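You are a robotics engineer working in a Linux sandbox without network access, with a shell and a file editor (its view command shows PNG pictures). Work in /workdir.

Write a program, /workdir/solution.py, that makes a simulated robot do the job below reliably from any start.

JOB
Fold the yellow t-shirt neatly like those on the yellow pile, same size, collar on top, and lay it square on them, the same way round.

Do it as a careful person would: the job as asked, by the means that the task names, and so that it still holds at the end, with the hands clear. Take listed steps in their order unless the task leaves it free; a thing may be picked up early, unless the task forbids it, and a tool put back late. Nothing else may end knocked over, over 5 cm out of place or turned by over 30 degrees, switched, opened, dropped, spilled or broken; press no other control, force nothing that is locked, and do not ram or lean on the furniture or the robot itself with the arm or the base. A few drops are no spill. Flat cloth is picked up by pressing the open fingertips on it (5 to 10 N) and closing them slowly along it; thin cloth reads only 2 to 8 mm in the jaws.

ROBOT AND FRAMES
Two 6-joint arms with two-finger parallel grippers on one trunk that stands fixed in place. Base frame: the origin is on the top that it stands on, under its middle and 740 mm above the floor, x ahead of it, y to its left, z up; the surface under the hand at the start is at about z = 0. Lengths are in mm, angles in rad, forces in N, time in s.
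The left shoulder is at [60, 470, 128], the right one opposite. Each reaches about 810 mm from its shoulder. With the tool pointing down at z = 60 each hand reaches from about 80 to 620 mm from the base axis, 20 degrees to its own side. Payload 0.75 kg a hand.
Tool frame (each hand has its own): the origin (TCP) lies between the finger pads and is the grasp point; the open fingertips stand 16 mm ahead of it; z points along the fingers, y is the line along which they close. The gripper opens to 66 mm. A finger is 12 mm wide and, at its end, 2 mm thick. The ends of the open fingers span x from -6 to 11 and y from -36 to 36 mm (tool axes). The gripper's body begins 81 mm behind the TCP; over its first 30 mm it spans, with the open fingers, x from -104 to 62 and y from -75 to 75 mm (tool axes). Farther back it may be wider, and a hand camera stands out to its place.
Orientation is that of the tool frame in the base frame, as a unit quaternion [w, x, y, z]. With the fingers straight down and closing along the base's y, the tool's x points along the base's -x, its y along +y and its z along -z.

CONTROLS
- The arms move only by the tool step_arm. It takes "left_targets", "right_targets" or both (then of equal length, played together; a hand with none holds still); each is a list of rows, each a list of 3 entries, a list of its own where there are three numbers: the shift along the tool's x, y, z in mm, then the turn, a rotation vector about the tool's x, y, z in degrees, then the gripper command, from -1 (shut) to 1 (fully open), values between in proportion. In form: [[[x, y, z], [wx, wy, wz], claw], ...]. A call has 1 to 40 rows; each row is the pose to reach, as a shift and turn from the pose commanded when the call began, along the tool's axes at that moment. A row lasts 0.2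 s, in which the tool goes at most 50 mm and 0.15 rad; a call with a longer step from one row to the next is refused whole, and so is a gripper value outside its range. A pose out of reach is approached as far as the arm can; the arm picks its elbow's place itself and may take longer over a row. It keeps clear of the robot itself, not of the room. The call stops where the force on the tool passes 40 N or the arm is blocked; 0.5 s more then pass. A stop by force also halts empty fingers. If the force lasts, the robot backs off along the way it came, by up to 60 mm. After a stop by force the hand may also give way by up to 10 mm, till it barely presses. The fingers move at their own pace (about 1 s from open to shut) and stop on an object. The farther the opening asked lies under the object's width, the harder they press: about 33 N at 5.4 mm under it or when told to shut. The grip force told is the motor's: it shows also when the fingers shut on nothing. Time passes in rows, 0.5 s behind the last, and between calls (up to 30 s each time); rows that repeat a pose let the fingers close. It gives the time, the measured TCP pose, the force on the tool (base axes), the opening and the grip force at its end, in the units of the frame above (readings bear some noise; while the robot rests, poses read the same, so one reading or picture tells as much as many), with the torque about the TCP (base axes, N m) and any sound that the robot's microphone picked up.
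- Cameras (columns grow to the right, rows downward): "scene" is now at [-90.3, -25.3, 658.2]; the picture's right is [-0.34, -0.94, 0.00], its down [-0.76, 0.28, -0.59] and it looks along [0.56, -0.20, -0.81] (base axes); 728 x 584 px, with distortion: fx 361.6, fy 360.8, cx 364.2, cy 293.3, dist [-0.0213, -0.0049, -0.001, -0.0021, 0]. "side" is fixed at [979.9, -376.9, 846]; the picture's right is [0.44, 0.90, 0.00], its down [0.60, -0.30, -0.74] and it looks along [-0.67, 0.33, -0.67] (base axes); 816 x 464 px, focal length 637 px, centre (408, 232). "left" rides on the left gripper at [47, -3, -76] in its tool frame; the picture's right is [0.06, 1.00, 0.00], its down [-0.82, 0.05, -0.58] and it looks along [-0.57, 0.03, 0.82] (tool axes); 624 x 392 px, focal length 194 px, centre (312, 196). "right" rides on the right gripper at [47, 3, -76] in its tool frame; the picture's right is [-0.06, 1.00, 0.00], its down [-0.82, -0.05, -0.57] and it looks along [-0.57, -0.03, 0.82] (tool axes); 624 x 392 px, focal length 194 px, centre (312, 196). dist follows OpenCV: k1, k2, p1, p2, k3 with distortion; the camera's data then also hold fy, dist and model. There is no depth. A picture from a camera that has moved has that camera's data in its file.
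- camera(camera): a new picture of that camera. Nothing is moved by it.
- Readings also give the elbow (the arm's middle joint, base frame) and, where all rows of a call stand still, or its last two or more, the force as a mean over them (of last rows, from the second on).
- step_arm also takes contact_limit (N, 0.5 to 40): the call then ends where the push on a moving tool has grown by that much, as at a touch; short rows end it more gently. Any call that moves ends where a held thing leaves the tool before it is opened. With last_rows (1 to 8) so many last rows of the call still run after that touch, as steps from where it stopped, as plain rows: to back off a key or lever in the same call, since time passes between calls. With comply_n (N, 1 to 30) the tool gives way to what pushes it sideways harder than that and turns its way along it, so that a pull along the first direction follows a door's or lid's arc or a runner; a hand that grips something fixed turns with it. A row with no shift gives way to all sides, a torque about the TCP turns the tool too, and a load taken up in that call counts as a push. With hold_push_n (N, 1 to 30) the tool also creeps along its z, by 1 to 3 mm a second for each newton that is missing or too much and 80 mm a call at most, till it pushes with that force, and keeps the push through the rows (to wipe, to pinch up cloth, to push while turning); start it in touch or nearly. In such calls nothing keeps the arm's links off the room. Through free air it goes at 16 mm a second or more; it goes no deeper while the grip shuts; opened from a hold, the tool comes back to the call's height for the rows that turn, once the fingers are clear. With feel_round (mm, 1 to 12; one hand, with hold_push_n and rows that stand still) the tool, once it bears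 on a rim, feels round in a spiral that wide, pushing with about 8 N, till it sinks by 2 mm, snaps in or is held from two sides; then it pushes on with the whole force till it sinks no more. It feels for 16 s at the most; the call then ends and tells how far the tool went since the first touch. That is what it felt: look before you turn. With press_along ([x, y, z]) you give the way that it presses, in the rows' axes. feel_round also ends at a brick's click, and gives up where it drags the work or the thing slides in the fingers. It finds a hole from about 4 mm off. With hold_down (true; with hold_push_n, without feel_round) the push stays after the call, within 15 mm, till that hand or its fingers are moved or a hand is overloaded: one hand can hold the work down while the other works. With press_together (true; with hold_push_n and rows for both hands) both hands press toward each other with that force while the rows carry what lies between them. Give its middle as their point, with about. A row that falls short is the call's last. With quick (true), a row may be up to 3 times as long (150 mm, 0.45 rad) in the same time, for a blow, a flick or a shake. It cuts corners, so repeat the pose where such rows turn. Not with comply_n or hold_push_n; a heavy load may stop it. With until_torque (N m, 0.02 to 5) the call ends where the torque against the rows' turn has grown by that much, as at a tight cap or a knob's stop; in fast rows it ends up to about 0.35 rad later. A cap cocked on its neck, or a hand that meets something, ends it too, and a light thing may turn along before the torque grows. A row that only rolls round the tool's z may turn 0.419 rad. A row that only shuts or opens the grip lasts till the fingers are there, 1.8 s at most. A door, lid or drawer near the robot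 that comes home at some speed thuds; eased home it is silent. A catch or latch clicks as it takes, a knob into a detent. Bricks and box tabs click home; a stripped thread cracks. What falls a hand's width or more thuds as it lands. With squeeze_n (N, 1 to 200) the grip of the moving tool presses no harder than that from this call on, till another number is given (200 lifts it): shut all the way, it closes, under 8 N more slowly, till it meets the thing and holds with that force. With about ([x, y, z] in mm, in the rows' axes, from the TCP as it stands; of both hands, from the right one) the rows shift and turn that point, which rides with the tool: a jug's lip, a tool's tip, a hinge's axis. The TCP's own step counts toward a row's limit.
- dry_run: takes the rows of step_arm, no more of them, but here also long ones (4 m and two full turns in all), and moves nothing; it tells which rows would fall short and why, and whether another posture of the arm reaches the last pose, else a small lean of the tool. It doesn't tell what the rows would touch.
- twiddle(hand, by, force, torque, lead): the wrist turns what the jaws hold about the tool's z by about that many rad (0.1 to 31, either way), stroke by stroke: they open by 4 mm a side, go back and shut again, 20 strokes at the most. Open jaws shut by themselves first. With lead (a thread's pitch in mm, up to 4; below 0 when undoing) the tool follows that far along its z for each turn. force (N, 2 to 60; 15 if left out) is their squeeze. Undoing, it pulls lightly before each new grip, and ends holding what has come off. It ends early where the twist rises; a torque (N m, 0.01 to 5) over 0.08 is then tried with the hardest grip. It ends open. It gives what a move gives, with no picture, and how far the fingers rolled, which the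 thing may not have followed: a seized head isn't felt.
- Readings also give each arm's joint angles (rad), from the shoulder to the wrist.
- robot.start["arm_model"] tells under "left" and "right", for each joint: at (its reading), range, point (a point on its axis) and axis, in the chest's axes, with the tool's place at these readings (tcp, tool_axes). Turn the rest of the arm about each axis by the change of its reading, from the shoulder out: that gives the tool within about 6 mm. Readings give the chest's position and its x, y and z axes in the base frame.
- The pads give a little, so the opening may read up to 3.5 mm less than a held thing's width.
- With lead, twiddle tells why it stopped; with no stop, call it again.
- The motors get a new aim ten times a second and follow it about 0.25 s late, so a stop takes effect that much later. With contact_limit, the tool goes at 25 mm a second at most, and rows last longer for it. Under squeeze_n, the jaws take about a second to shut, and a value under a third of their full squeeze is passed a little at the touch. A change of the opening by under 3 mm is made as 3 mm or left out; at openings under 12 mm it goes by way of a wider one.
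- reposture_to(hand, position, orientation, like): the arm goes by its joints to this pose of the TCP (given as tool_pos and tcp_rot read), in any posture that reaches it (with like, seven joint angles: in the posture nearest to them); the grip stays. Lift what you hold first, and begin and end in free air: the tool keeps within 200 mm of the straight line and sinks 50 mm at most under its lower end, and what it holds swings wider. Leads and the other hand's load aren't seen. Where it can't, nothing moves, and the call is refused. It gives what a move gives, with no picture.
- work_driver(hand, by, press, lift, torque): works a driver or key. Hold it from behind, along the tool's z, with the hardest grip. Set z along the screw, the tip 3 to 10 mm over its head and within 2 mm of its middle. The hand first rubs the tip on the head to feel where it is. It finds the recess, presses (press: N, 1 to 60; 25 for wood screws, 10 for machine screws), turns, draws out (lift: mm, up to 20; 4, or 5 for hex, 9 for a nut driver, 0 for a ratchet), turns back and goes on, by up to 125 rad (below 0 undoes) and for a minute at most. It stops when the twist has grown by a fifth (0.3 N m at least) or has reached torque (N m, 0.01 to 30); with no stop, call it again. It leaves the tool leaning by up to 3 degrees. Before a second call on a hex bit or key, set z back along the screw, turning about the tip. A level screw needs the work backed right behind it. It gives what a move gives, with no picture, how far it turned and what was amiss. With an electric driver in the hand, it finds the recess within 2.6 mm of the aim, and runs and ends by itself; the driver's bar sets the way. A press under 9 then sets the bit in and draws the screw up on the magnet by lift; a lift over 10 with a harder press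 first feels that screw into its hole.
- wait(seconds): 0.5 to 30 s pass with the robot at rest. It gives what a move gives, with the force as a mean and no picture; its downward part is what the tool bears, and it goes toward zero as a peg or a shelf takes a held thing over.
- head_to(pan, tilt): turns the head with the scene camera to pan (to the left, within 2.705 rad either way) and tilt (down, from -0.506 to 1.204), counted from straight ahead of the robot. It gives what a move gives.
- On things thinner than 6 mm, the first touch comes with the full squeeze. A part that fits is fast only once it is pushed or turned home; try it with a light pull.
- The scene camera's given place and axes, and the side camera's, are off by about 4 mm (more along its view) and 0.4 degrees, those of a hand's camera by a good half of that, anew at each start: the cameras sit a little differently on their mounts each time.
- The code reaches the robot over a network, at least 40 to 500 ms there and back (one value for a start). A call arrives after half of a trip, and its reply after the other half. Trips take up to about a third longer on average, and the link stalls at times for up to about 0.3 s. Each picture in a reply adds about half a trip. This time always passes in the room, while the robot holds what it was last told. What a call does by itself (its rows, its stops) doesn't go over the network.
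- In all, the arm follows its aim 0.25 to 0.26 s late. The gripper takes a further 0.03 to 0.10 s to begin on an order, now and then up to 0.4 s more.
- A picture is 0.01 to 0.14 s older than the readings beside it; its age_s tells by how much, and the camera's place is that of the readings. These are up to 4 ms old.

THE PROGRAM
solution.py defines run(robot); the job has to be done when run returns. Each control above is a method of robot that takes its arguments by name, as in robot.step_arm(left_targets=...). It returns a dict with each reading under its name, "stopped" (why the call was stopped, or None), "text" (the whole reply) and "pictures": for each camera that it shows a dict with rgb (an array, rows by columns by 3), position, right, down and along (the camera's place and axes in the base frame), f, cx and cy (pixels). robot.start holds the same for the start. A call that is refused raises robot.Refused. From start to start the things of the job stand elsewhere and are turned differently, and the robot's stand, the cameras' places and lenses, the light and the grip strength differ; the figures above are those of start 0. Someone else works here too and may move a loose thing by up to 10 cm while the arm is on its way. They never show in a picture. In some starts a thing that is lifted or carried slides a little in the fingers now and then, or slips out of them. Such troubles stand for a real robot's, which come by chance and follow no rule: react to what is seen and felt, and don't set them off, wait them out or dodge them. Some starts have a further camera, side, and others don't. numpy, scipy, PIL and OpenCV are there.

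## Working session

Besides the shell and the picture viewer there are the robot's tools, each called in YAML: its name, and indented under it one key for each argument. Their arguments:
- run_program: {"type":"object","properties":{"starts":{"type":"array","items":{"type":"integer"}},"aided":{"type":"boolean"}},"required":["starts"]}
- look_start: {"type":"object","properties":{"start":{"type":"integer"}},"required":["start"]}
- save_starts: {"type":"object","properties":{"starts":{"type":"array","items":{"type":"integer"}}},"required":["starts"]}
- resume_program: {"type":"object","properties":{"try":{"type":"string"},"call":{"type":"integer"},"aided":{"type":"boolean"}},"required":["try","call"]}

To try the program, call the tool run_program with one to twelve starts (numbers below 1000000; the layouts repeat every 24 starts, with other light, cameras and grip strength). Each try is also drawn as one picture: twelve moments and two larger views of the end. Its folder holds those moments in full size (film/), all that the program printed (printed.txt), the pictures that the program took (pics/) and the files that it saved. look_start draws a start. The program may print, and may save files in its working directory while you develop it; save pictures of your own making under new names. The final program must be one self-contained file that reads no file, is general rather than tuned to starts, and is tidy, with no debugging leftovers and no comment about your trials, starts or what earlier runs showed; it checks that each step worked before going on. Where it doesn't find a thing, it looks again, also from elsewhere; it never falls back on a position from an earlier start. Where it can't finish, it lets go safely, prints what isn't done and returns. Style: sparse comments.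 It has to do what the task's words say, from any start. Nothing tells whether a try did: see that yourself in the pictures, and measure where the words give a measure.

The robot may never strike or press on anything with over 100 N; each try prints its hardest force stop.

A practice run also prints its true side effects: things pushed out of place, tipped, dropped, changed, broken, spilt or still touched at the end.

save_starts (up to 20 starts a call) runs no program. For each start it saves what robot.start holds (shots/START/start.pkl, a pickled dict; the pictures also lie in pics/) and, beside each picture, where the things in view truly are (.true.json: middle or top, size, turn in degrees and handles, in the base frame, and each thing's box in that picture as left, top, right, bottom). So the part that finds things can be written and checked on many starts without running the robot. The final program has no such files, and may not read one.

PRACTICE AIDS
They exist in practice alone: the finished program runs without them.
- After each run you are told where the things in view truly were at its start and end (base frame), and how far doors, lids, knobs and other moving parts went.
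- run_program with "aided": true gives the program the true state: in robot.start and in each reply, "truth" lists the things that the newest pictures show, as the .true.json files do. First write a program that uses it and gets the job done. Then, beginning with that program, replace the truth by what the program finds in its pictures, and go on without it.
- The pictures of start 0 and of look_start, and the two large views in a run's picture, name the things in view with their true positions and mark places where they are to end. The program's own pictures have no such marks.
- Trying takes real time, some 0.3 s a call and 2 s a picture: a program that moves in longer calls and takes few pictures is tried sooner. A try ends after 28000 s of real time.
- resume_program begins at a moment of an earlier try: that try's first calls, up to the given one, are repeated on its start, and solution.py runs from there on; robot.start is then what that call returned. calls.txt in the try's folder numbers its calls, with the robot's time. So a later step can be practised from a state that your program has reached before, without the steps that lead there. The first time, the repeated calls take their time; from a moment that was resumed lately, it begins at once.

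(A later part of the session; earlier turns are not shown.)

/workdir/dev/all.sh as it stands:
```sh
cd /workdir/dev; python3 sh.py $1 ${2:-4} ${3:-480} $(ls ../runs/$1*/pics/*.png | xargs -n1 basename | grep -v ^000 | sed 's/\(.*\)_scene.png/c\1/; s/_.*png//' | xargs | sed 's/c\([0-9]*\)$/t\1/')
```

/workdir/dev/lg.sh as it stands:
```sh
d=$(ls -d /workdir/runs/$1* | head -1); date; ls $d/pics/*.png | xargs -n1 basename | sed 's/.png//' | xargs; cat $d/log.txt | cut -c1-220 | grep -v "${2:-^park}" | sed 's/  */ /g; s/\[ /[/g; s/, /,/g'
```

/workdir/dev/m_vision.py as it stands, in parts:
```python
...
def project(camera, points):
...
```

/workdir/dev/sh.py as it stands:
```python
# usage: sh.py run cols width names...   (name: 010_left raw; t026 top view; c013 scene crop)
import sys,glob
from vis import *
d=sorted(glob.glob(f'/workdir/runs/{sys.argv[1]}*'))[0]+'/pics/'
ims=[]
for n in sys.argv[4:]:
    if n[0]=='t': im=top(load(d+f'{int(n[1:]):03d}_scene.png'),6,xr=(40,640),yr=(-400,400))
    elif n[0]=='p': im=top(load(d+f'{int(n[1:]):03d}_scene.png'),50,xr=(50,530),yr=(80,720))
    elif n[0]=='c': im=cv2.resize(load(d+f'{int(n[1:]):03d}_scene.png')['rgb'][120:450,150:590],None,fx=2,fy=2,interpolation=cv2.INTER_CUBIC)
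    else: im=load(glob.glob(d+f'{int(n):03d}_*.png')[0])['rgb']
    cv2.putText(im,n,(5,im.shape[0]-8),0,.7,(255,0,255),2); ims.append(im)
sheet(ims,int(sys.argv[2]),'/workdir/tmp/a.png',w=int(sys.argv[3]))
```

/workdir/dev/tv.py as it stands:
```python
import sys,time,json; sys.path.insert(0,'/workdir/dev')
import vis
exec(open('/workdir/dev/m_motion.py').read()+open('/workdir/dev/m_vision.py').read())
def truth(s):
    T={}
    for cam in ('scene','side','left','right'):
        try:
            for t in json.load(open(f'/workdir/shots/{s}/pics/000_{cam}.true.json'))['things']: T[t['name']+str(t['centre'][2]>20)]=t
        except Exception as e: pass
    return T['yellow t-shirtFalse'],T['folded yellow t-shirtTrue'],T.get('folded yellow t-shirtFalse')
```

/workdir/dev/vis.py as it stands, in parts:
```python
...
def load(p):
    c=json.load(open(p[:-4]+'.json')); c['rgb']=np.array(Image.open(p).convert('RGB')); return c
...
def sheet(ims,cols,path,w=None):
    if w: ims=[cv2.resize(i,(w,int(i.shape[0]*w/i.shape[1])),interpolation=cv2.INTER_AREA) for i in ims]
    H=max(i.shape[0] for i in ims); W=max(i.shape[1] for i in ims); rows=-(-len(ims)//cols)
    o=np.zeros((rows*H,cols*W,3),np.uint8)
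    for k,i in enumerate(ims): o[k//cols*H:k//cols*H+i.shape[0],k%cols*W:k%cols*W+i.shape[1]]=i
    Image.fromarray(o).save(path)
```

View /workdir/tmp/a.png

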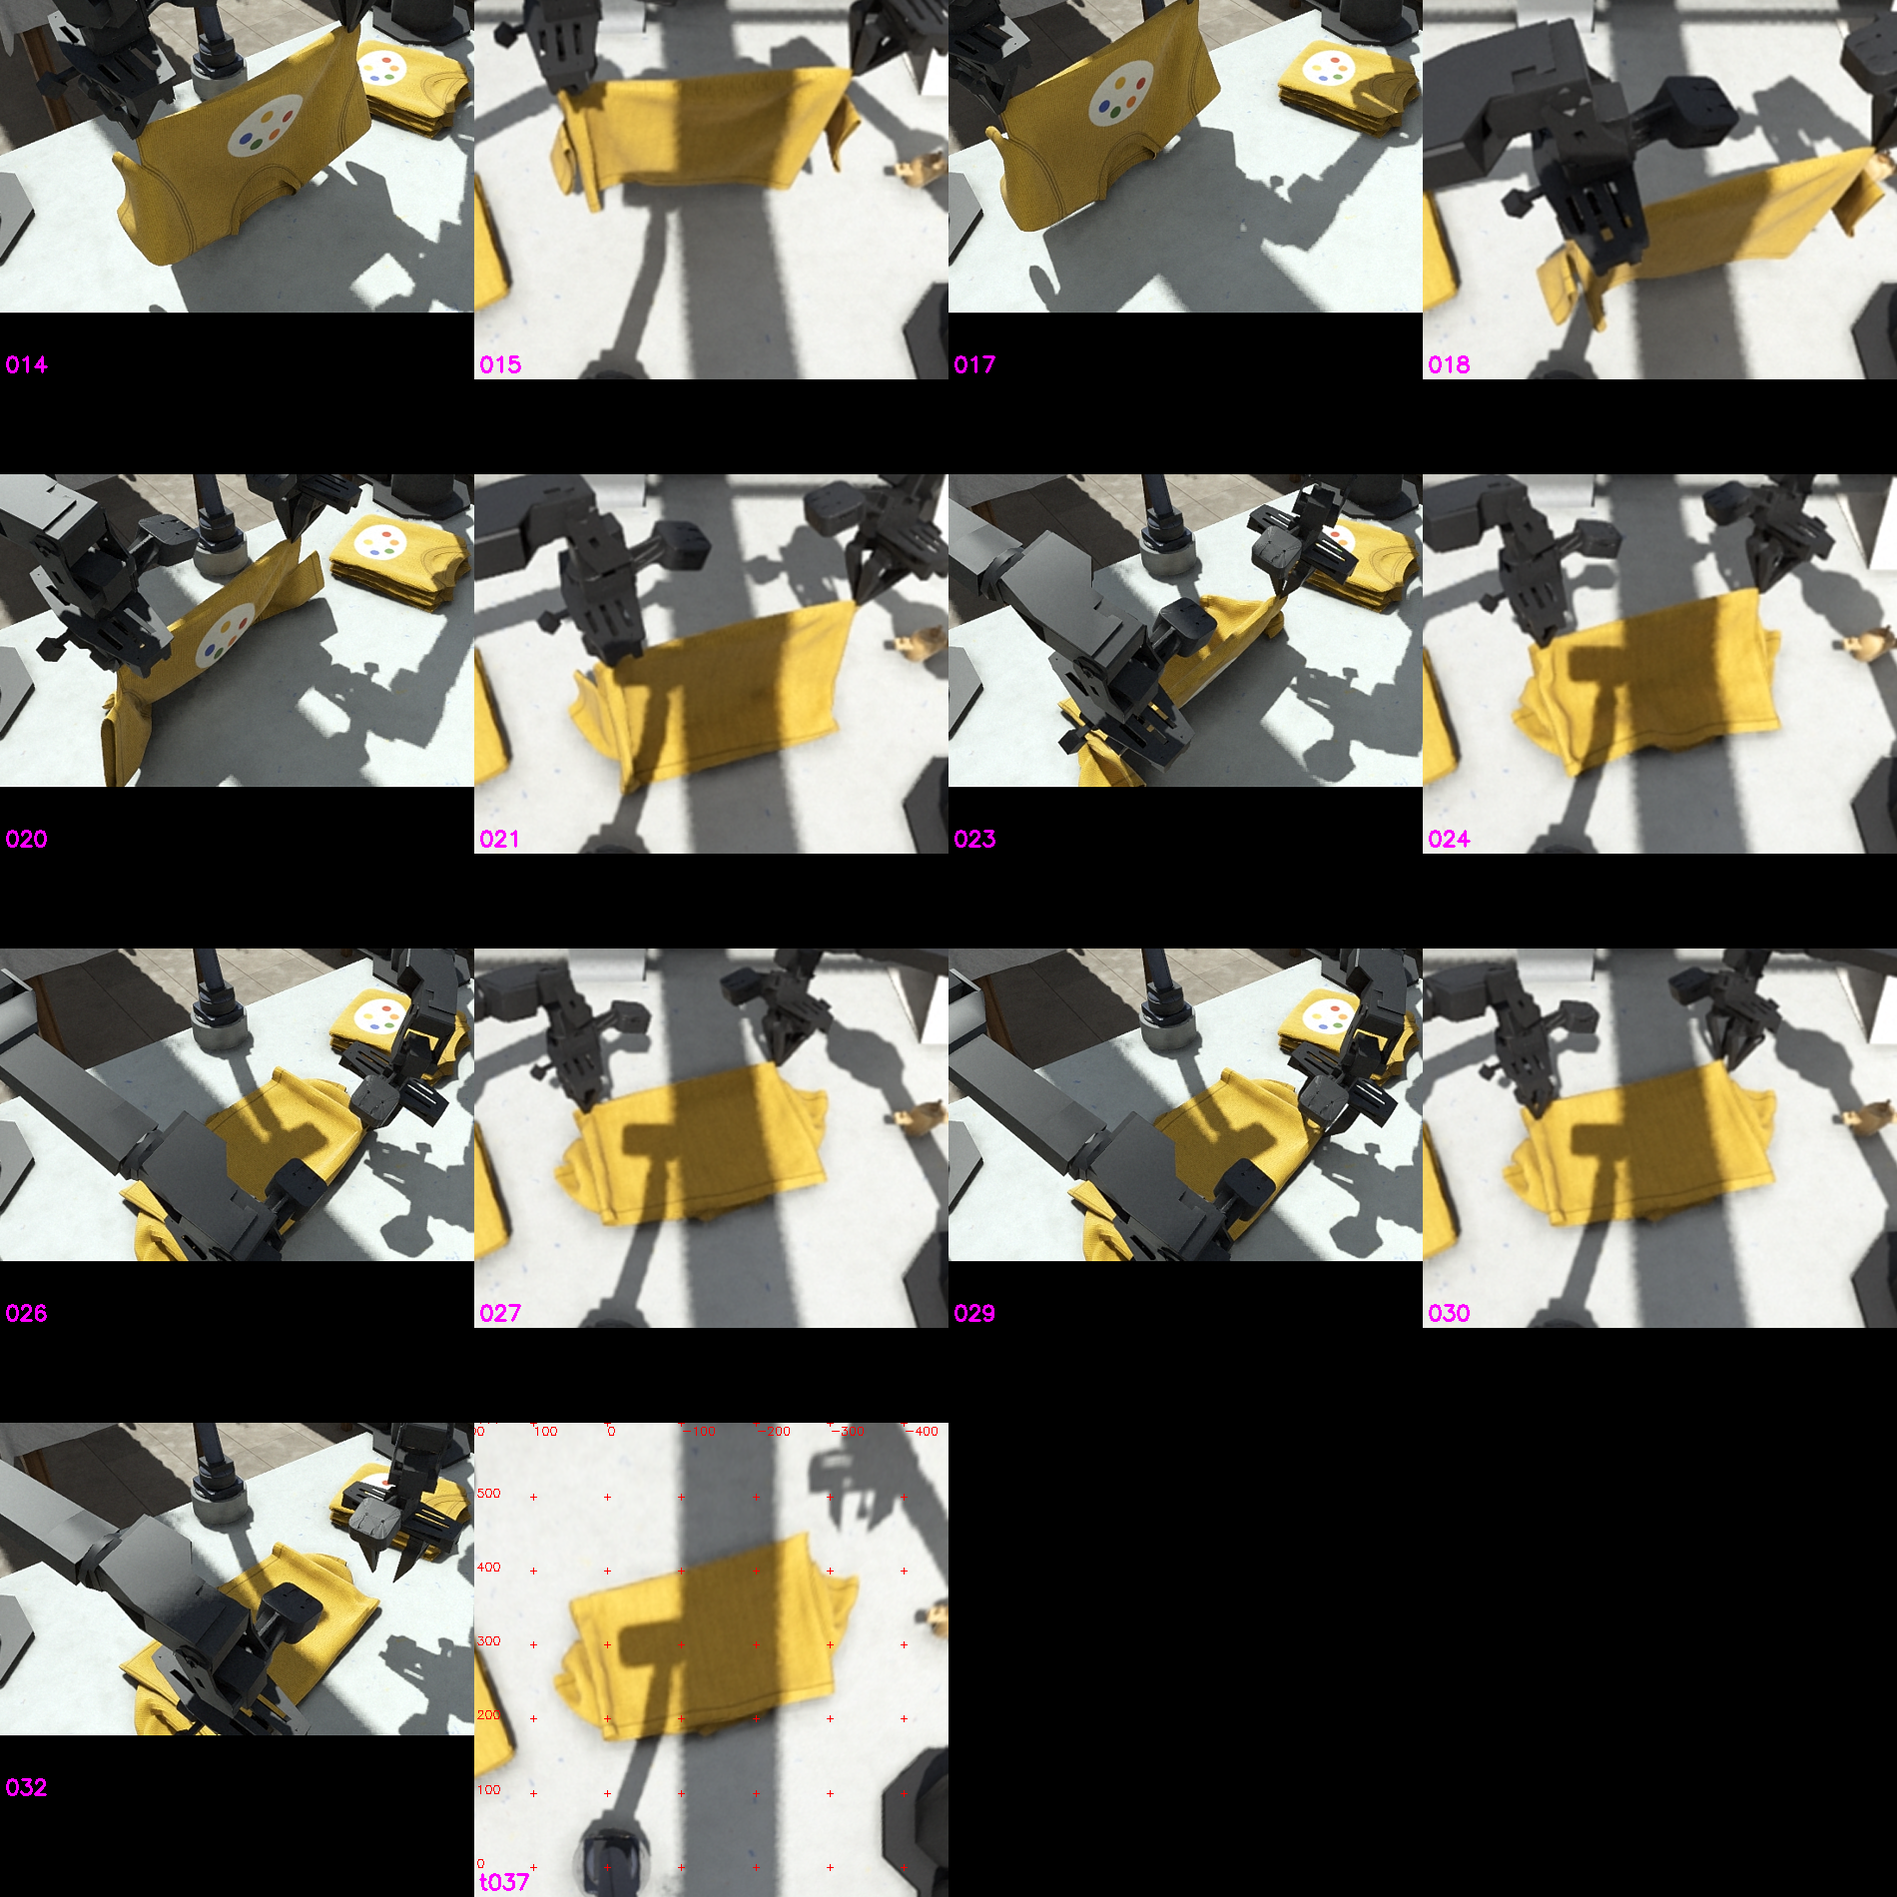

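```bash
cd /workdir; ls runs/009*/pics/*.png runs/008*/pics/*.png | xargs -n1 basename | xargs; bash dev/lg.sh 011 '^park\|^press' | cut -c1-150; cat runs/011*/calls.txt | awk '{printf "%s:%s:%s ",$1,$2,substr($4,1,4)}'; bash dev/all.sh 009; cp tmp/a.png tmp/b.png; bash dev/all.sh 011 5 380
```

```text
058_side.png 060_side.png 063_side.png 064_scene.png 066_side.png 069_side.png 074_side.png 075_scene.png 060_side.png 061_scene.png 069_side.png 070_scene.png 077_side.png 078_right.png 080_side.png 081_right.png 084_side.png 086_side.png 087_scene.png 089_side.png 094_side.png 095_scene.png
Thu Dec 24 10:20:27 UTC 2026
000_left 000_right 000_scene 000_side 003_scene 004_scene 007_scene 013_scene 017_scene 023_scene 025_scene 027_scene 029_scene 031_scene 034_scene 03
 T [[250,139,2],[207,-191,2],[540,-321,3],[605,178,3],[657,-81,4]] 31.0
pile <[207.4 244.7] 25.0> [204.1 174.8]
shirt <[223.3 -27.9] -7.2> 1.0
touch t7.6 w12 | l [282 81 22] e[1 -2 5] F[2 -3 6] op 30.0 0 | r [253 -148 22] e[2 -1 3] F[2 3 6] op 30.3 0 
slide t13.1 w46 | l [155 35 -6] e[6 -2 10] F[-1 14 6] op 30.0 0 | r [155 -195 -6] e[6 3 7] F[7 12 6] op 30.3 0 
 T [[118,88,2],[119,-242,3],[468,-326,3],[463,178,3],[553,-74,2]] 18.0
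shirt <[110.8 -82.2] 1.0> 1.0
touch t22.4 w69 | l [484 8 22] e[0 -1 6] F[3 -4 5] op 54.0 0 | r [139 2 22] e[2 1 1] F[0 4 5] op 54.4 0 
 T [[118,91,2],[117,-241,3],[464,-327,3],[464,173,2],[551,-76,2]] 16.0
pinch t28.5 w104 | l [484 8 -13] e[5 -3 19] F[-4 8 12] op 3.0 33 | r [139 2 -12] e[3 6 11] F[1 12 18] op 3.3 33 
 T [[121,67,2],[110,-214,3],[453,-314,3],[469,143,2],[549,-71,2]] 24.0
fold_side t31.2 w126 | l [484 -90 175] e[-3 -2 -1] F[8 -12 -2] op 3.0 33 | r [142 -51 120] e[4 1 -2] F[4 18 0] op 3.3 33 
 T [[128,-52,57],[118,-199,5],[455,-312,2],[465,-92,24],[532,-100,100]] 189.0
fold_side t33.5 w152 | l [485 -45 95] e[1 -1 -8] F[15 -23 2] op 3.0 33 | r [140 -46 45] e[5 -1 2] F[2 4 6] op 3.3 33 
 T [[125,-40,2],[120,-197,4],[457,-310,2],[462,-79,1],[531,-62,8]] 102.0
fold_side t36.1 w180 | l [485 60 10] e[-1 -1 -1] F[13 -15 -4] op 3.0 33 | r [136 54 10] e[3 0 -1] F[-2 -23 -2] op 3.3 33 
 T [[117,-12,2],[113,-171,4],[460,-260,3],[452,-49,1],[542,-16,2]] 33.0
fold_side t37.8 w202 | l [485 60 10] e[-1 1 -1] F[9 -11 -5] op 21.8 0 | r [136 54 10] e[2 1 -1] F[-1 -14 0] op 22.2 0 
fold_side t39.5 w215 | l [485 75 70] e[-1 1 -4] F[0 -1 -9] op 21.8 0 | r [136 69 70] e[2 1 -1] F[-2 -28 -5] op 22.2 0 
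half <[109.8 -6.3] -0.4> 0.9538461538461539 [297.2 -6. ] [np.float64(60.0),np.float64(65.0),np.float64(68.0),np.float64(71.0),np.float64(69.0)]
touch t48.7 w230 | r [484 -93 22] e[0 -1 4] F[4 3 6] op 54.4 0 | l [139 -91 22] e[-1 2 2] F[1 -4 5] op 54.4 0 
 T [[117,-11,2],[115,-172,4],[463,-256,3],[451,-48,1],[543,-13,2]] 30.0
pinch t60.7 w353 | r [484 -93 -9] e[4 5 18] F[0 2 17] op 3.7 29 | l [139 -91 -9] e[1 -2 13] F[1 -7 17] op 4.4 10 
 T [[118,-12,2],[120,-157,5],[478,-229,4],[451,-55,1],[544,-30,2]] 26.0
fold_side t63.8 w392 | r [484 57 175] e[-2 -1 8] F[-18 -26 -8] op 3.7 28 | l [142 14 120] e[2 0 -2] F[3 -18 1] op 4.1 9 
 T [[127,-12,2],[135,-11,62],[478,12,49],[451,-55,1],[546,41,102]] 196.0
fold_side t66.0 w417 | r [485 12 95] e[-1 -1 -4] F[19 24 2] op 3.7 28 | l [140 9 45] e[5 0 2] F[1 -3 6] op 4.1 9 
 T [[127,-12,2],[132,-10,18],[477,14,5],[451,-55,1],[530,-1,8]] 104.0
fold_side t68.6 w444 | r [486 -93 10] e[-1 2 3] F[13 14 -1] op 3.7 28 | l [137 -91 10] e[3 -1 2] F[-3 24 -1] op 4.1 9 
 T [[118,-13,2],[133,-60,1],[473,-15,4],[447,-71,1],[541,-31,2]] 27.0
fold_side t70.0 w456 | r [486 -93 10] e[0 -1 2] F[12 12 -2] op 21.8 0 | l [137 -91 10] e[2 -2 1] F[-2 23 0] op 22.2 0 
fold_side t71.9 w471 | r [486 -108 70] e[-1 -2 -5] F[-2 -1 -9] op 21.8 0 | l [137 -106 70] e[1 -1 -6] F[1 0 -8] op 22.2 0 
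strip <[324. -40.4] -1.0> [412.9 155.3] [85.3 9.7] [(np.float64(-79.0),np.float64(83.0)),(np.float64(-77.0),np.float64(81.0)),(np.float64(-78.0),np.fl
fold_across t82.0 w486 | l [326 90 160] e[-1 2 2] F[-8 10 -2] op 54.0 0 | r [321 -170 160] e[-1 -1 1] F[3 1 6] op 54.8 0 
touch t84.0 w492 | l [324 12 22] e[0 1 3] F[3 -2 5] op 54.0 0 | r [322 -92 22] e[0 -1 4] F[2 2 6] op 54.8 0 
 T [[122,-15,2],[140,-62,2],[472,-15,4],[446,-71,1],[541,-32,2]] 28.0
pinch t90.7 w573 | l [324 12 -10] e[0 -6 17] F[-4 4 14] op 5.9 33 | r [322 -92 -16] e[5 6 17] F[-6 -7 16] op 6.3 33 
 T [[144,-11,2],[164,-70,1],[452,-14,4],[428,-71,1],[521,-30,2]] 33.0
fold_across t93.6 w612 | l [429 10 172] e[0 0 2] F[-17 15 -6] op 5.5 33 | r [427 -94 172] e[1 -1 1] F[-17 -12 -7] op 5.9 33 
 T [[387,6,2],[394,-87,2],[448,-13,28],[419,-84,23],[511,-42,2]] 199.0
fold_across t95.4 w636 | l [342 7 170] e[-1 0 -3] F[13 -15 4] op 5.5 33 | r [345 -97 170] e[2 -1 -2] F[15 13 4] op 5.9 33 
 T [[365,20,1],[371,-94,5],[366,-17,22],[354,-90,17],[433,-41,2]] 193.0
fold_across t98.9 w681 | l [138 1 14] e[3 2 2] F[2 -3 7] op 5.5 33 | r [152 -101 14] e[2 -1 3] F[2 3 8] op 5.9 34 
 T [[291,55,4],[310,-77,7],[279,12,14],[290,-70,8],[335,-5,2]] 39.0
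fold_across t100.3 w700 | l [138 1 14] e[1 2 0] F[-2 5 4] op 29.6 0 | r [152 -101 14] e[1 -1 2] F[1 3 7] op 30.0 0 
fold_across t102.3 w720 | l [108 -3 90] e[1 1 -3] F[0 1 -9] op 29.6 0 | r [123 -106 90] e[1 1 -2] F[0 -1 -10] op 30.0 0 
 T [[287,56,3],[305,-76,7],[274,13,13],[284,-69,8],[330,-4,2]] 32.0
bundle <[213. -30.6] 8.0> [214.2 192. ] [-18.2 -0.9]
scoop t112.9 w734 | l [341 37 44] e[0 -1 2] F[4 -2 5] op 65.9 0 
scoop t115.9 w740 | l [341 37 28] e[-1 -1 6] F[4 0 9] op 65.9 0 
scoop t117.8 w747 | l [302 6 28] e[7 2 6] F[18 -4 2] op 65.9 0 
 T [[287,56,3],[305,-76,7],[274,13,14],[284,-69,8],[325,-3,2]] 32.0
scoop t120.2 w762 | l [249 -35 28] e[7 2 5] F[15 -8 1] op 65.9 0 
 T [[277,38,5],[300,-76,8],[258,3,28],[279,-69,9],[283,-23,12]] 44.0
scoop t122.5 w779 | l [264 -23 14] e[1 -1 3] F[-6 4 6] op 7.8 15 
 T [[273,35,4],[302,-73,5],[258,5,29],[281,-64,7],[280,-25,17]] 44.0
scoop t123.8 w792 | l [264 -23 14] e[1 -1 3] F[-7 4 6] op 7.8 15 
lay t127.2 w828 | l [172 -36 237] e[-3 -2 -3] F[1 -1 -7] op 7.4 13 
 T [[211,-64,173],[230,-53,127],[154,-9,241],[190,-72,239],[167,-44,255]] 295.0
lay t130.2 w865 | l [81 186 237] e[-1 1 -1] F[1 -9 4] op 7.4 13 
 T [[110,151,171],[140,149,127],[51,212,243],[103,162,239],[73,183,256]] 296.0
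lay t133.4 w910 | l [168 226 143] e[1 0 1] F[0 -2 4] op 7.4 13 
 T [[179,197,78],[146,171,48],[152,255,155],[194,221,113],[182,233,146]] 169.0
lay t135.6 w940 | l [231 256 56] e[-2 -1 4] F[-11 2 6] op 7.8 14 
 T [[205,215,43],[164,175,46],[212,286,70],[236,233,47],[242,263,60]] 87.0
lay t137.4 w958 | l [231 256 62] e[1 -1 0] F[-1 -2 -11] op 29.6 0 
 T [[206,215,43],[162,175,46],[214,288,69],[234,231,53],[247,269,55]] 86.0
lay t140.8 w976 | l [294 346 142] e[0 0 0] F[1 1 -9] op 29.6 0 
 T [[206,216,43],[162,174,46],[214,290,67],[234,232,54],[246,275,44]] 86.0
1:2.1:step 2:3.7:head 3:3.9:came 4:4.4:came 5:7.6:step 6:8.8:head 7:9.0:came 8:10.4:step 9:13.1:step 10:17.0:step 11:18.2:head 12:18.5:came 13:22.4:step 14:23.7:head 15:23.9:came 16:25.3:step 17:26.2:step 18:28.5:step 19:31.2:step 20:31.4:came 21:33.5:step 22:33.8:came 23:36.1:step 24:36.4:came 25:37.8:step 26:37.9:came 27:39.5:step 28:39.7:came 29:43.1:step 30:44.4:head 31:44.6:came 32:48.7:step 33:50.0:head 34:50.2:came 35:52.4:step 36:53.3:step 37:54.2:step 38:60.7:step 39:63.8:step 40:64.0:came 41:66.0:step 42:66.2:came 43:68.6:step 44:68.8:came 45:70.0:step 46:70.1:came 47:71.9:step 48:72.0:came 49:76.1:step 50:77.5:head 51:77.7:came 52:82.0:step 53:82.2:came 54:84.0:step 55:85.3:head 56:85.5:came 57:87.4:step 58:88.8:step 59:90.7:step 60:93.6:step 61:93.8:came 62:95.4:step 63:95.7:came 64:98.9:step 65:99.0:came 66:100.3:step 67:100.5:came 68:102.3:step 69:102.5:came 70:107.5:step 71:108.8:head 72:109.0:came 73:112.9:step 74:113.1:came 75:114.4:head 76:114.6:came 77:115.9:step 78:116.1:came 79:117.8:step 80:118.1:came 81:120.2:step 82:120.5:came 83:122.5:step 84:122.7:came 85:123.8:step 86:124.0:came 87:127.2:step 88:127.4:came 89:130.2:step 90:130.4:came 91:133.4:step 92:133.6:came 93:135.6:step 94:135.8:came 95:137.4:step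 96:137.6:came 97:140.8:step 98:141.0:came 99:143.9:step 100:145.2:head 101:145.4:came 102:145.7:came 
```

View /workdir/tmp/b.png

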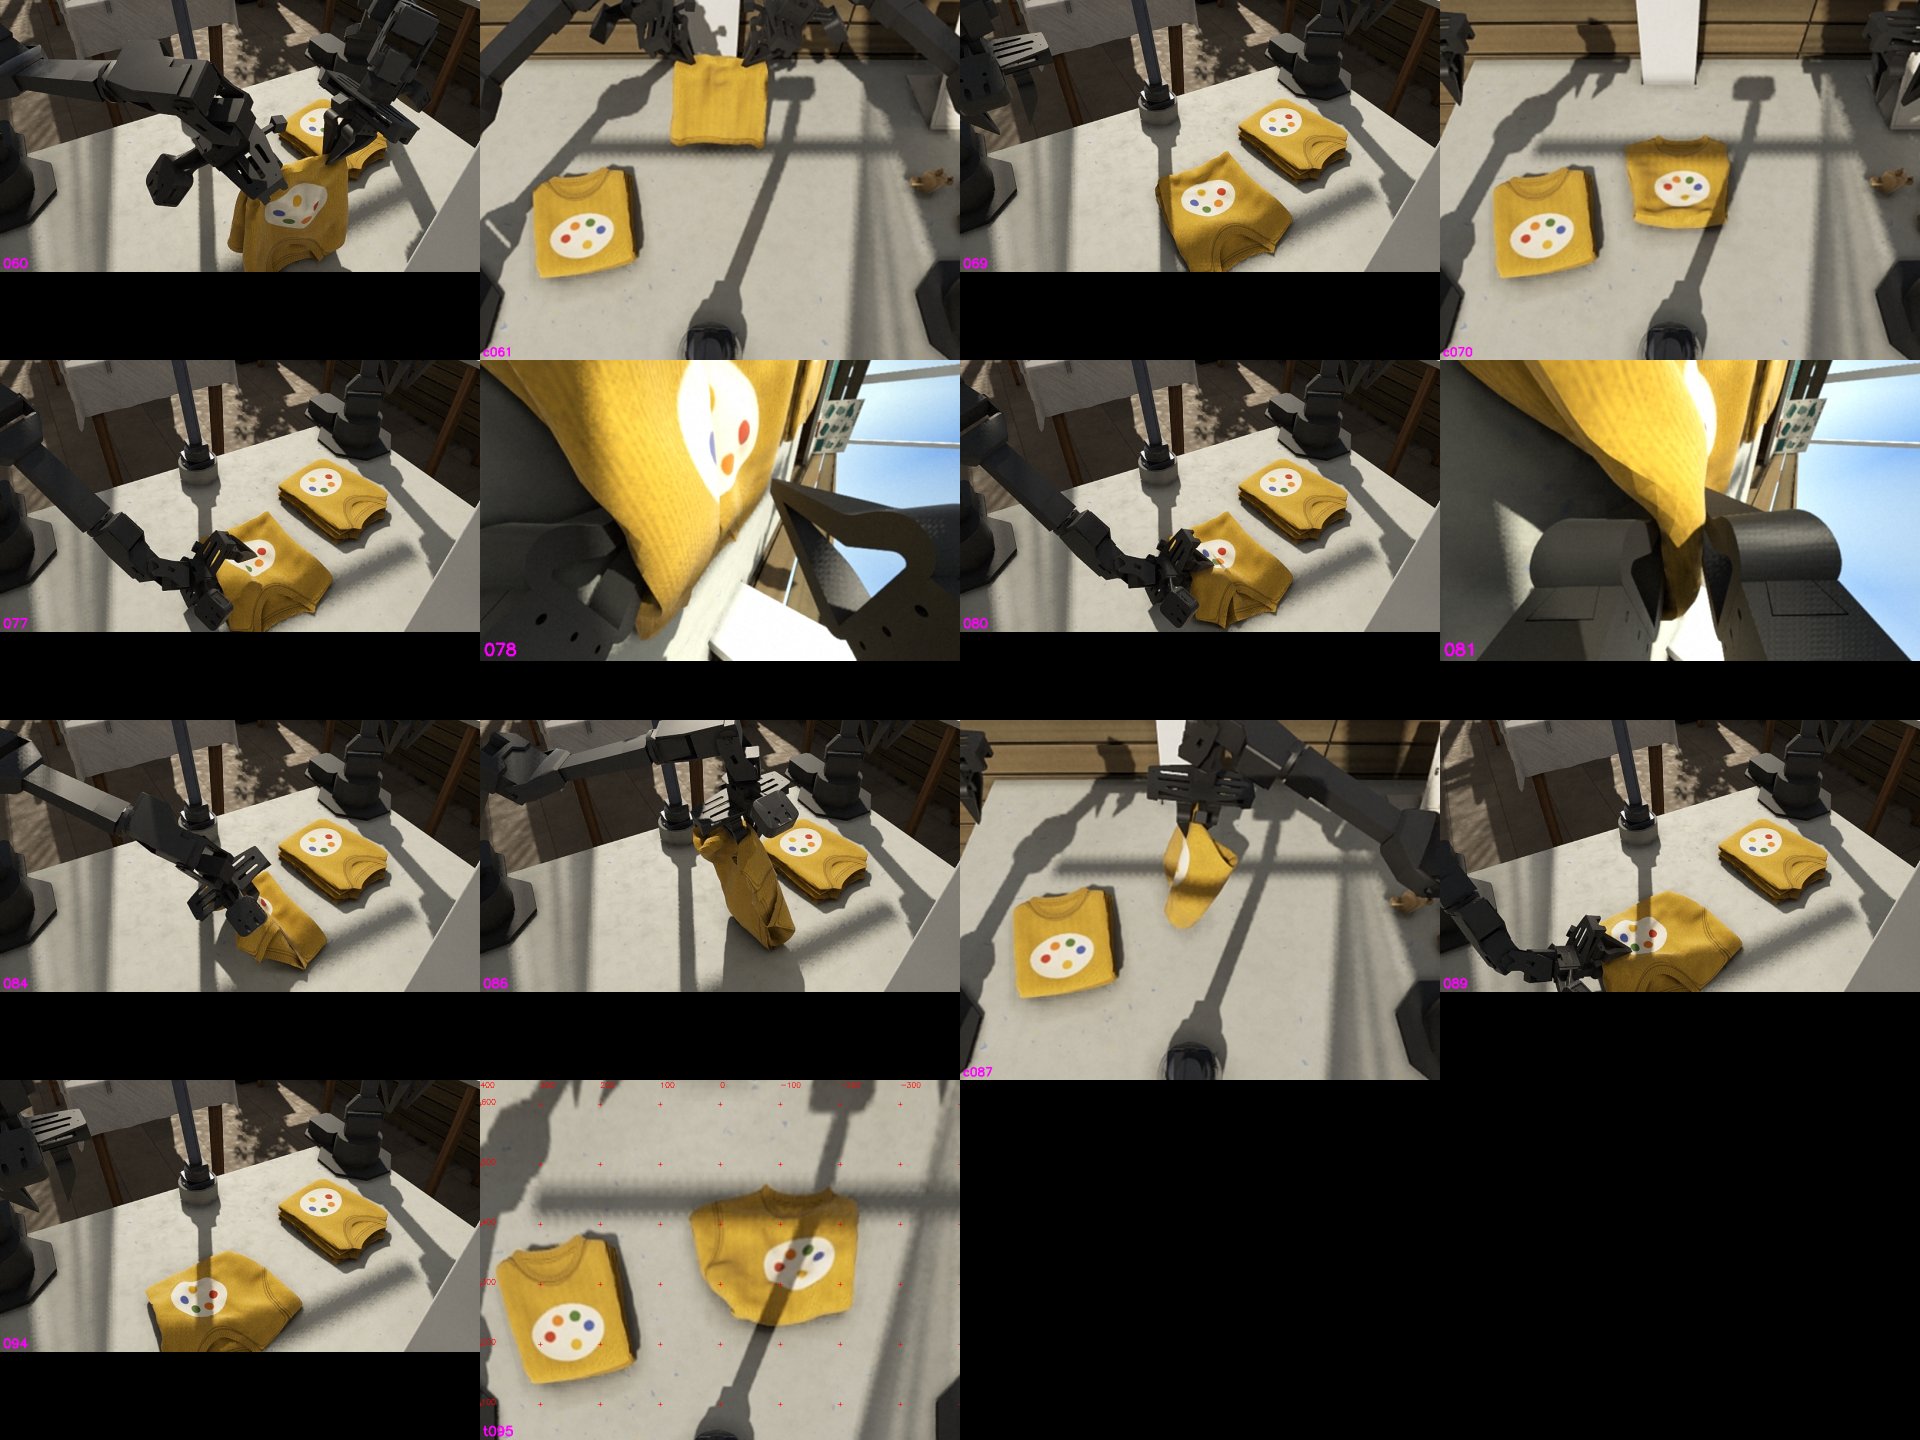

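View /workdir/tmp/a.png

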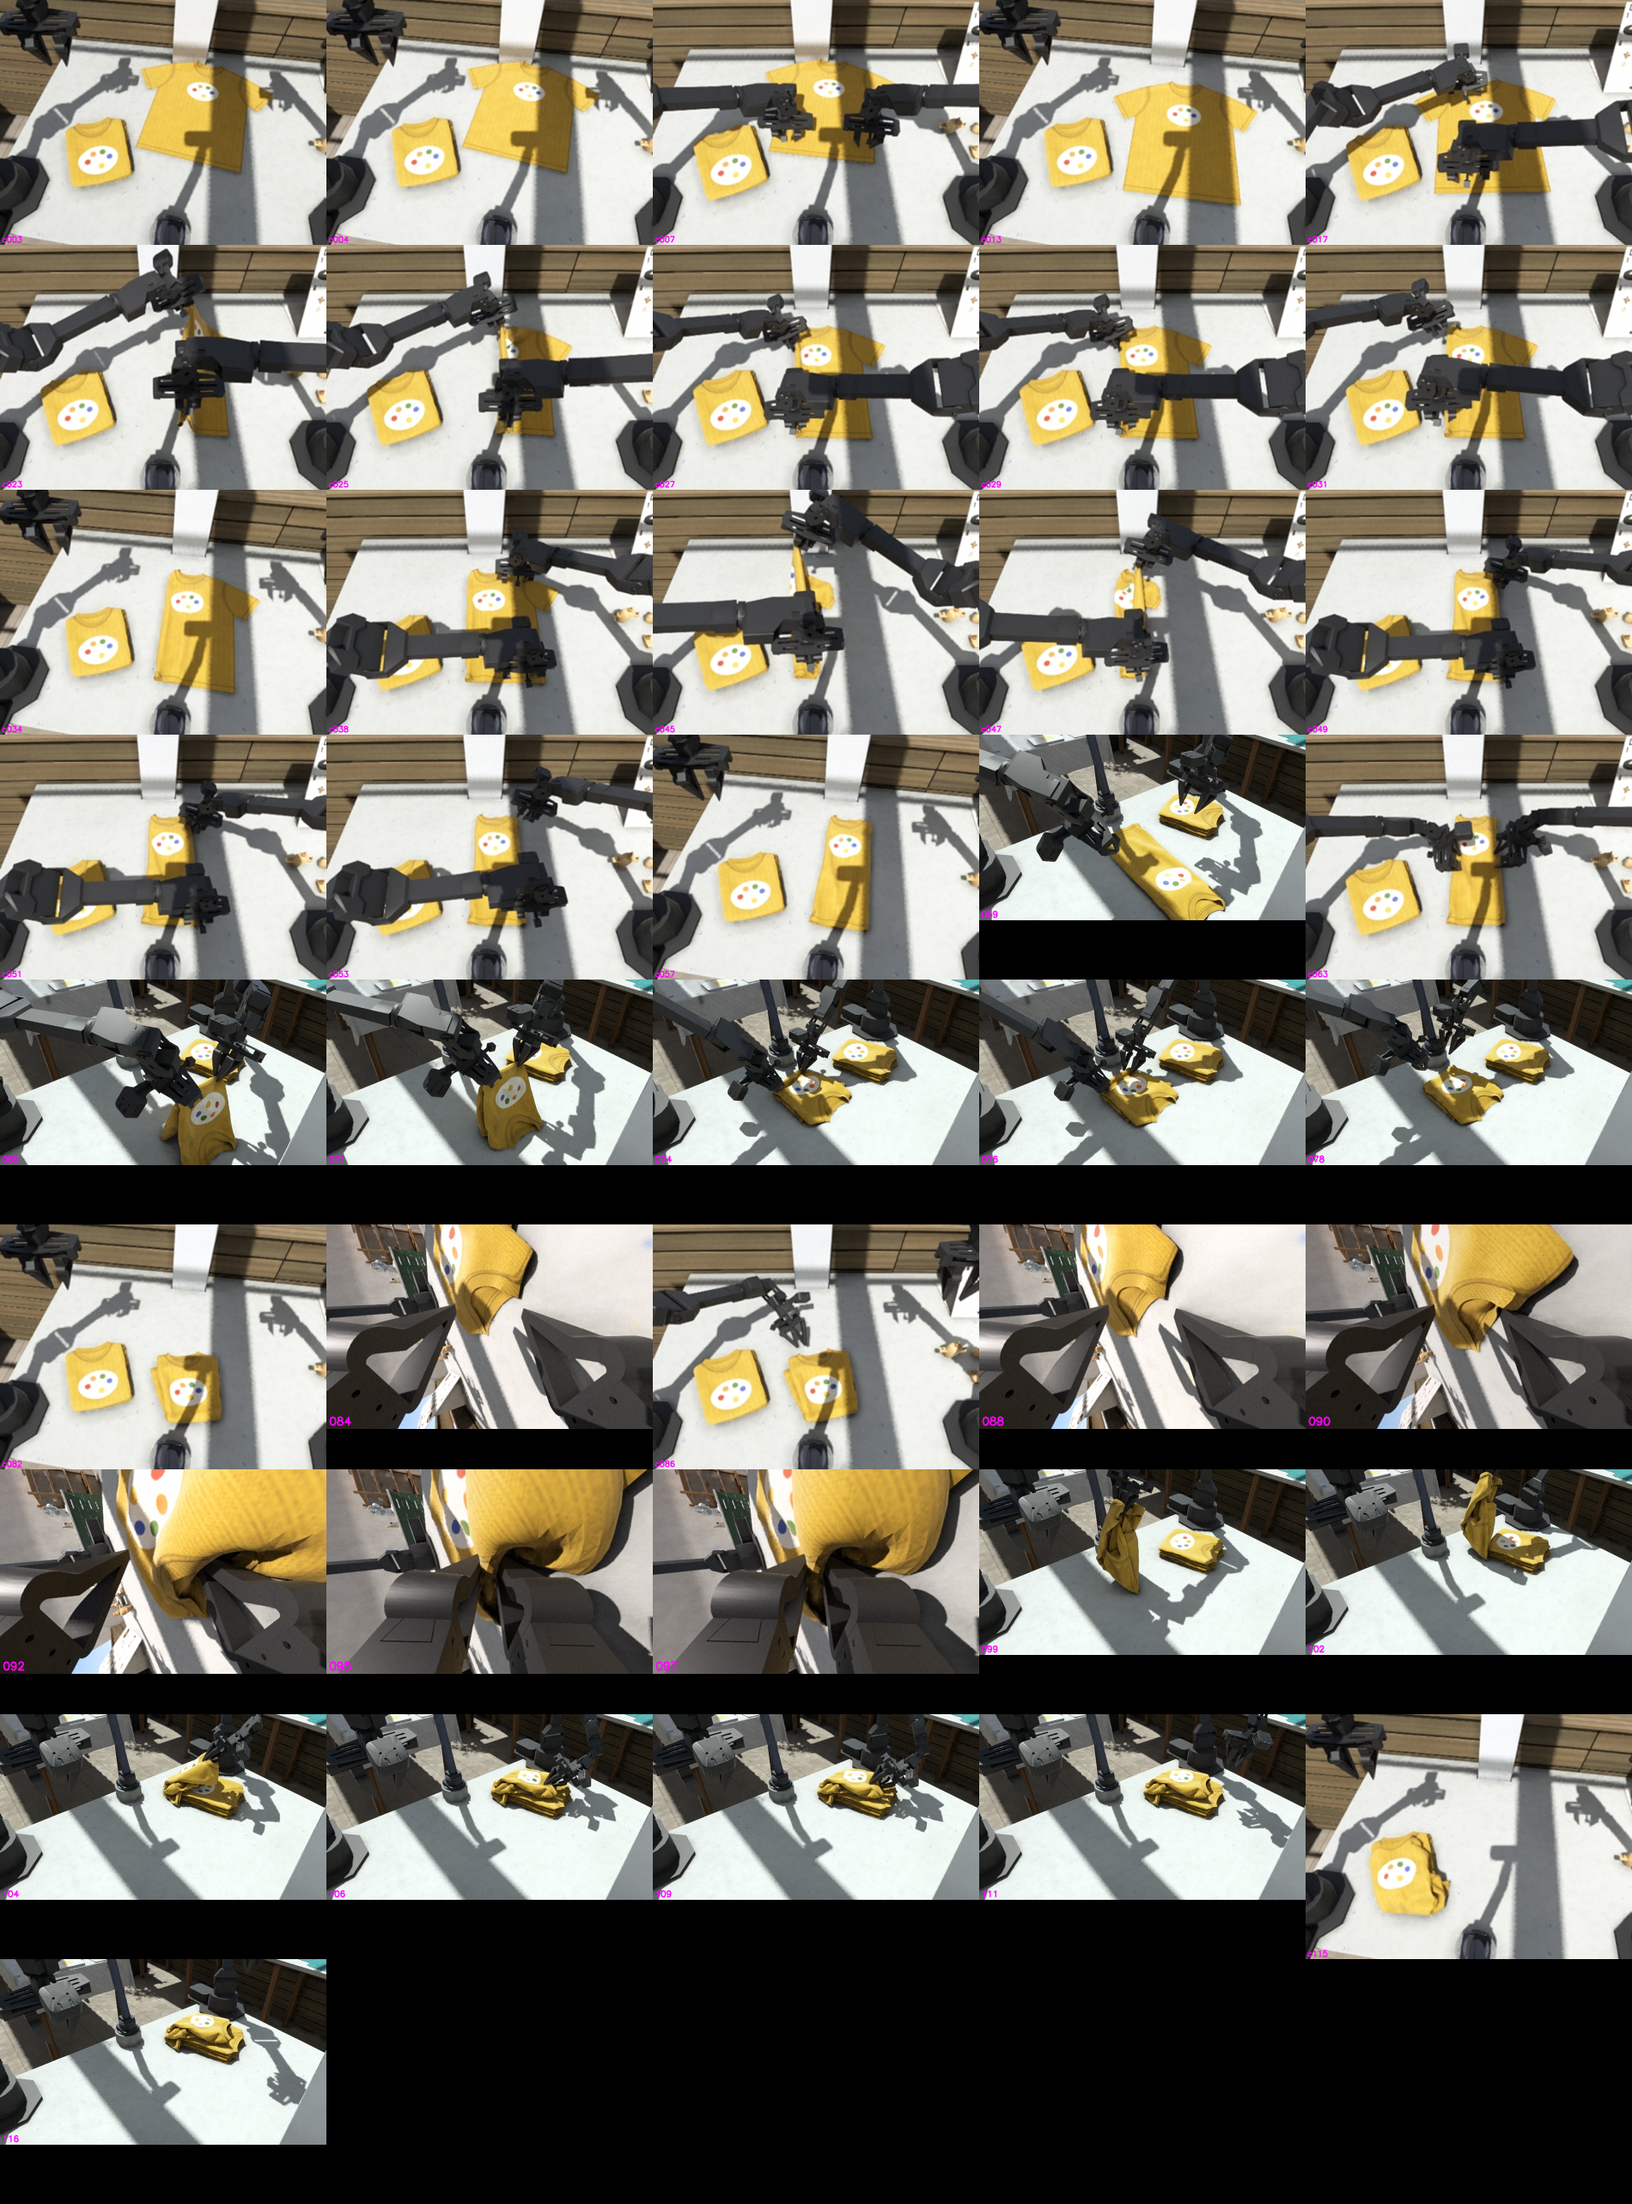

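```bash
cd /workdir; sed -n 1,12p dev/old_task_sidesfirst.py; sed -n '/def slide/,$p' dev/old_task_sidesfirst.py; cat dev/f2.py
```

```text
PILE_TOP = 42.0
FOLD_LINE = 84.0
CROSS_FOLD = 208.0
PINCH_GAP = 54.0


class Job:
    def __init__(self, robot):
        self.robot = robot
        self.arms = Arms(robot)
    def slide(self, shirt, goal):
        def grips(frame):
            return {hand: (frame(45, 115 * side), facing(frame.yaw)) for hand, side in SIDE.items()}

        arms = self.arms
        self.touch(grips(shirt), 30, 8)
        arms.move({hand: [(at(spot, arms.aim[hand][0][2]), rot, None)] for hand, (spot, rot) in grips(goal).items()}, 70)
        self.park()

    def fold_side(self, shirt, side, shift):
        far, near = ('left', 'right')[::side]
        along = {far: 375.0, near: 30.0}
        rots = {far: facing(shirt.yaw, 24), near: facing(shirt.yaw)}
        self.pinch({hand: (shirt(along[hand], side * FOLD_LINE), rots[hand]) for hand in along}, 12)
        rots[far] = facing(shirt.yaw, 24, -20 * side)

        def carry(stations, speed, gap=None):
            ways = {far: [], near: []}
            for out_far, z_far, out_near, z_near in stations:
                span = along[far] - along[near]
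                slack = (span - np.sqrt((span + 4) ** 2 - (out_far - out_near) ** 2 - (z_far - z_near) ** 2)) / 2
                ways[far].append((at(shirt(along[far] - slack, side * (FOLD_LINE + out_far)), z_far), rots[far], gap))
                ways[near].append((at(shirt(along[near] + slack, side * (FOLD_LINE + out_near)), z_near), rots[near], gap))
            self.arms.move(ways, speed)

        carry([(-10, 40, -10, 40), (shift - 150, 175, shift - 105, 120)], 120)
        carry([(shift - 140, 145, shift - 105, 85), (shift - 105, 95, shift - 100, 45)], 90)
        carry([(shift - 55, 45, shift - 55, 25), (shift, 10, shift, 10)], 90)
        carry([(shift, 10, shift, 10)], 90, 22)
        carry([(shift + 15, 70, shift + 15, 70)], 100)
        self.park()

    def fold_across(self, line, goal):
        def grips(frame):
            return {hand: (frame(0, 52 * side), facing(frame.yaw - 90, 30 if side > 0 else -25))
                    for hand, side in SIDE.items()}

        def carry(stations, gap=None):
            self.arms.move({hand: [(at(grips(frame)[hand][0], z), grips(frame)[hand][1], gap) for frame, z in stations]
                            for hand in SIDE}, 120)

        self.arms.move({hand: [(at(line(0, 130 * SIDE[hand]), 160), rot, PINCH_GAP)]
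                        for hand, (_, rot) in grips(line).items()}, 200)
        self.pinch(grips(line), 13)
        top = Frame(line(105), line.yaw)
        carry([(Frame(line(5), line.yaw), 35), (top, 172)])
        carry([(top.toward(goal, 0.3), 170)])
        carry([(top.toward(goal, 0.55), 125), (goal, 14)])
        carry([(goal, 14)], 30)
        back = Frame(goal(-30), goal.yaw)
        carry([(back, 32), (back, 90)])
        self.park()

    def scoop(self, bundle, skew, depth):
        """bundle is the frame at the clamp point."""
        arms, hand = self.arms, 'left'
        rot = facing(bundle.yaw + skew - 90, 0, -55)
        way = Frame(bundle.origin, bundle.yaw + skew)
        lower = 34 * rot[:, 1] * np.sign(rot[2, 1])
        arms.move({hand: [(at(way(depth + 45), 90) + lower, rot, 66), (at(way(depth + 25), 16) + lower, rot, 66)]}, 180)
        self.picture()
        rest, z = arms.push(hand), 4.0
        while z > -25:
            z -= 4
            arms.move({hand: [(at(way(depth + 25), z) + lower, rot, 66)]}, 50)
            if arms.push(hand) - rest > 2.5:
                break
        arms.move({hand: [(at(way(depth - 25), z) + lower, rot, 66)]}, 50)
        arms.move({hand: [(at(way(0), z) + lower, rot, 66)]}, 50)
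        arms.move({hand: [(at(way(0), 14), rot, 0)]}, 50, rows=6)
        arms.move({hand: [(None, None, 0)]}, rows=2)

    def lay(self, bundle, goal, skew, hang):
        arms, hand = self.arms, 'left'

        def flat(frame):
            return facing(frame.yaw + skew - 90, 0, -52)

        def upright(frame):
            return facing(frame.yaw - 90, skew)

        clear = hang + PILE_TOP + 40
        arms.move({hand: [(at(bundle(-0.2 * hang), 0.5 * hang), None, None), (at(bundle(-0.6 * hang), clear), upright(bundle), None)]}, 120)
        arms.move({hand: [(at(goal(-hang - 10), clear), upright(goal), None)]}, 130)
        arms.move({hand: [(at(goal(-hang), PILE_TOP + hang + 10), upright(goal), None),
                          (at(goal(-0.45 * hang), PILE_TOP + 0.65 * hang), flat(goal), None)]}, 100)
        arms.move({hand: [(at(goal(0), PILE_TOP + 14), flat(goal), None)]}, 100)
        way = Frame(goal.origin, goal.yaw + skew)
        arms.move({hand: [(at(way(0), PILE_TOP + 20), None, 30)]}, rows=4)
        arms.move({hand: [(at(way(105), PILE_TOP + 20), facing(way.yaw - 90, 0, -38), None), (at(way(110), PILE_TOP + 100), facing(way.yaw - 90, 0, -15), None)]}, 100)
        self.park()
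def run(robot):
    CAMS.update(fold_side=['scene'],fold_across=['side'],scoop=['left'],lay=['side'])
    J=Job(robot); J.park()
    def see(z=3): return patches(J.picture(0.15),z)
    pile=patches(J.picture(0.15),42)[1]; pb,ps=pile.box(0,44); P=Frame(Frame(pile.motif,pb.yaw+1)(44),pb.yaw+1); log('pile',P,ps)
    def mine(z=3): return max(see(z),key=lambda p:np.linalg.norm(p.middle-P.origin))
    s,q=fit_shirt(mine(),[-30,0,30]); log('shirt',s,q)
    J.slide(s,Frame((110,-80),0))
    s,q=fit_shirt(mine(),[0]); log('shirt',s,q)
    if q<.85 or s.origin[0]>150: return
    J.fold_side(s,1,-s(200)[1]-27)
    p=mine(); s,q=fit_shirt(p,[0],(-300,60)); log('half',s,q,s.local(p.motif),[s.local(p.points)[abs(s.local(p.points)[:,0]-u)<15,1].max().round() for u in (30,120,210,300,390)])
    if q<.8: return
    J.fold_side(s,-1,0)
    p=mine(10); b,sz=p.box(0); s=Frame(b(b.local(p.motif)[0]-294),b.yaw); L=s.local(p.points)
    log('strip',b,sz,b.local(p.motif),[(L[abs(L[:,0]-u)<15,1].min().round(),L[abs(L[:,0]-u)<15,1].max().round()) for u in (30,120,210,300,390)])
    if sz[1]>205: return
    J.fold_across(Frame(s(CROSS_FOLD),s.yaw),Frame((145,-50),8))
    p=mine(15); b,sz=p.box(8); log('bundle',b,sz,b.local(p.motif))
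    if sz[1]>220: return
    c=Frame(b(b.local(p.motif)[0]+70),b.yaw)
    J.scoop(c,30,92)
    J.lay(c,Frame(P(-44+70),P.yaw),30,155)
    J.picture(0.15); robot.camera(camera='side')
```

```bash
cd /workdir/dev; cat > tips.py <<'E'
from tv import *
import pickle,glob,sys
ims=[]
for r in sys.argv[1:]:
  for f in sorted(glob.glob(f'/workdir/runs/{r}*/view*.pkl')):
    tag,c,P=pickle.load(open(f,'rb'))
    for h,(tip,rot,op) in P.items():
        if tip[2]>100: continue
        q=project(c,np.array([tip+s*op/2*rot[:,1] for s in (-1,1)])); m=q.mean(0); s=4; W=310
        im=cv2.warpAffine(c['rgb'],np.array([[s,0,W/2-s*m[0]],[0,s,W/2-s*m[1]]]),(W,W),flags=cv2.INTER_CUBIC)
        for p in q: cv2.drawMarker(im,tuple(((p-m)*s+W/2).round().astype(int)),(255,0,0),cv2.MARKER_CROSS,9,1)
        k=np.linalg.norm(project(c,tip+[0,10,0])-project(c,tip))*s; cv2.line(im,(5,10),(5+int(k),10),(0,255,0),2)
        cv2.putText(im,f'{r} {f[-6:-4]} {h}',(5,W-8),0,.6,(255,0,255),2); ims.append(im)
vis.sheet(ims,6,'/workdir/tmp/a.png')
E
python3 tips.py 011 012 013 014 015
```

```text
(no output)
```

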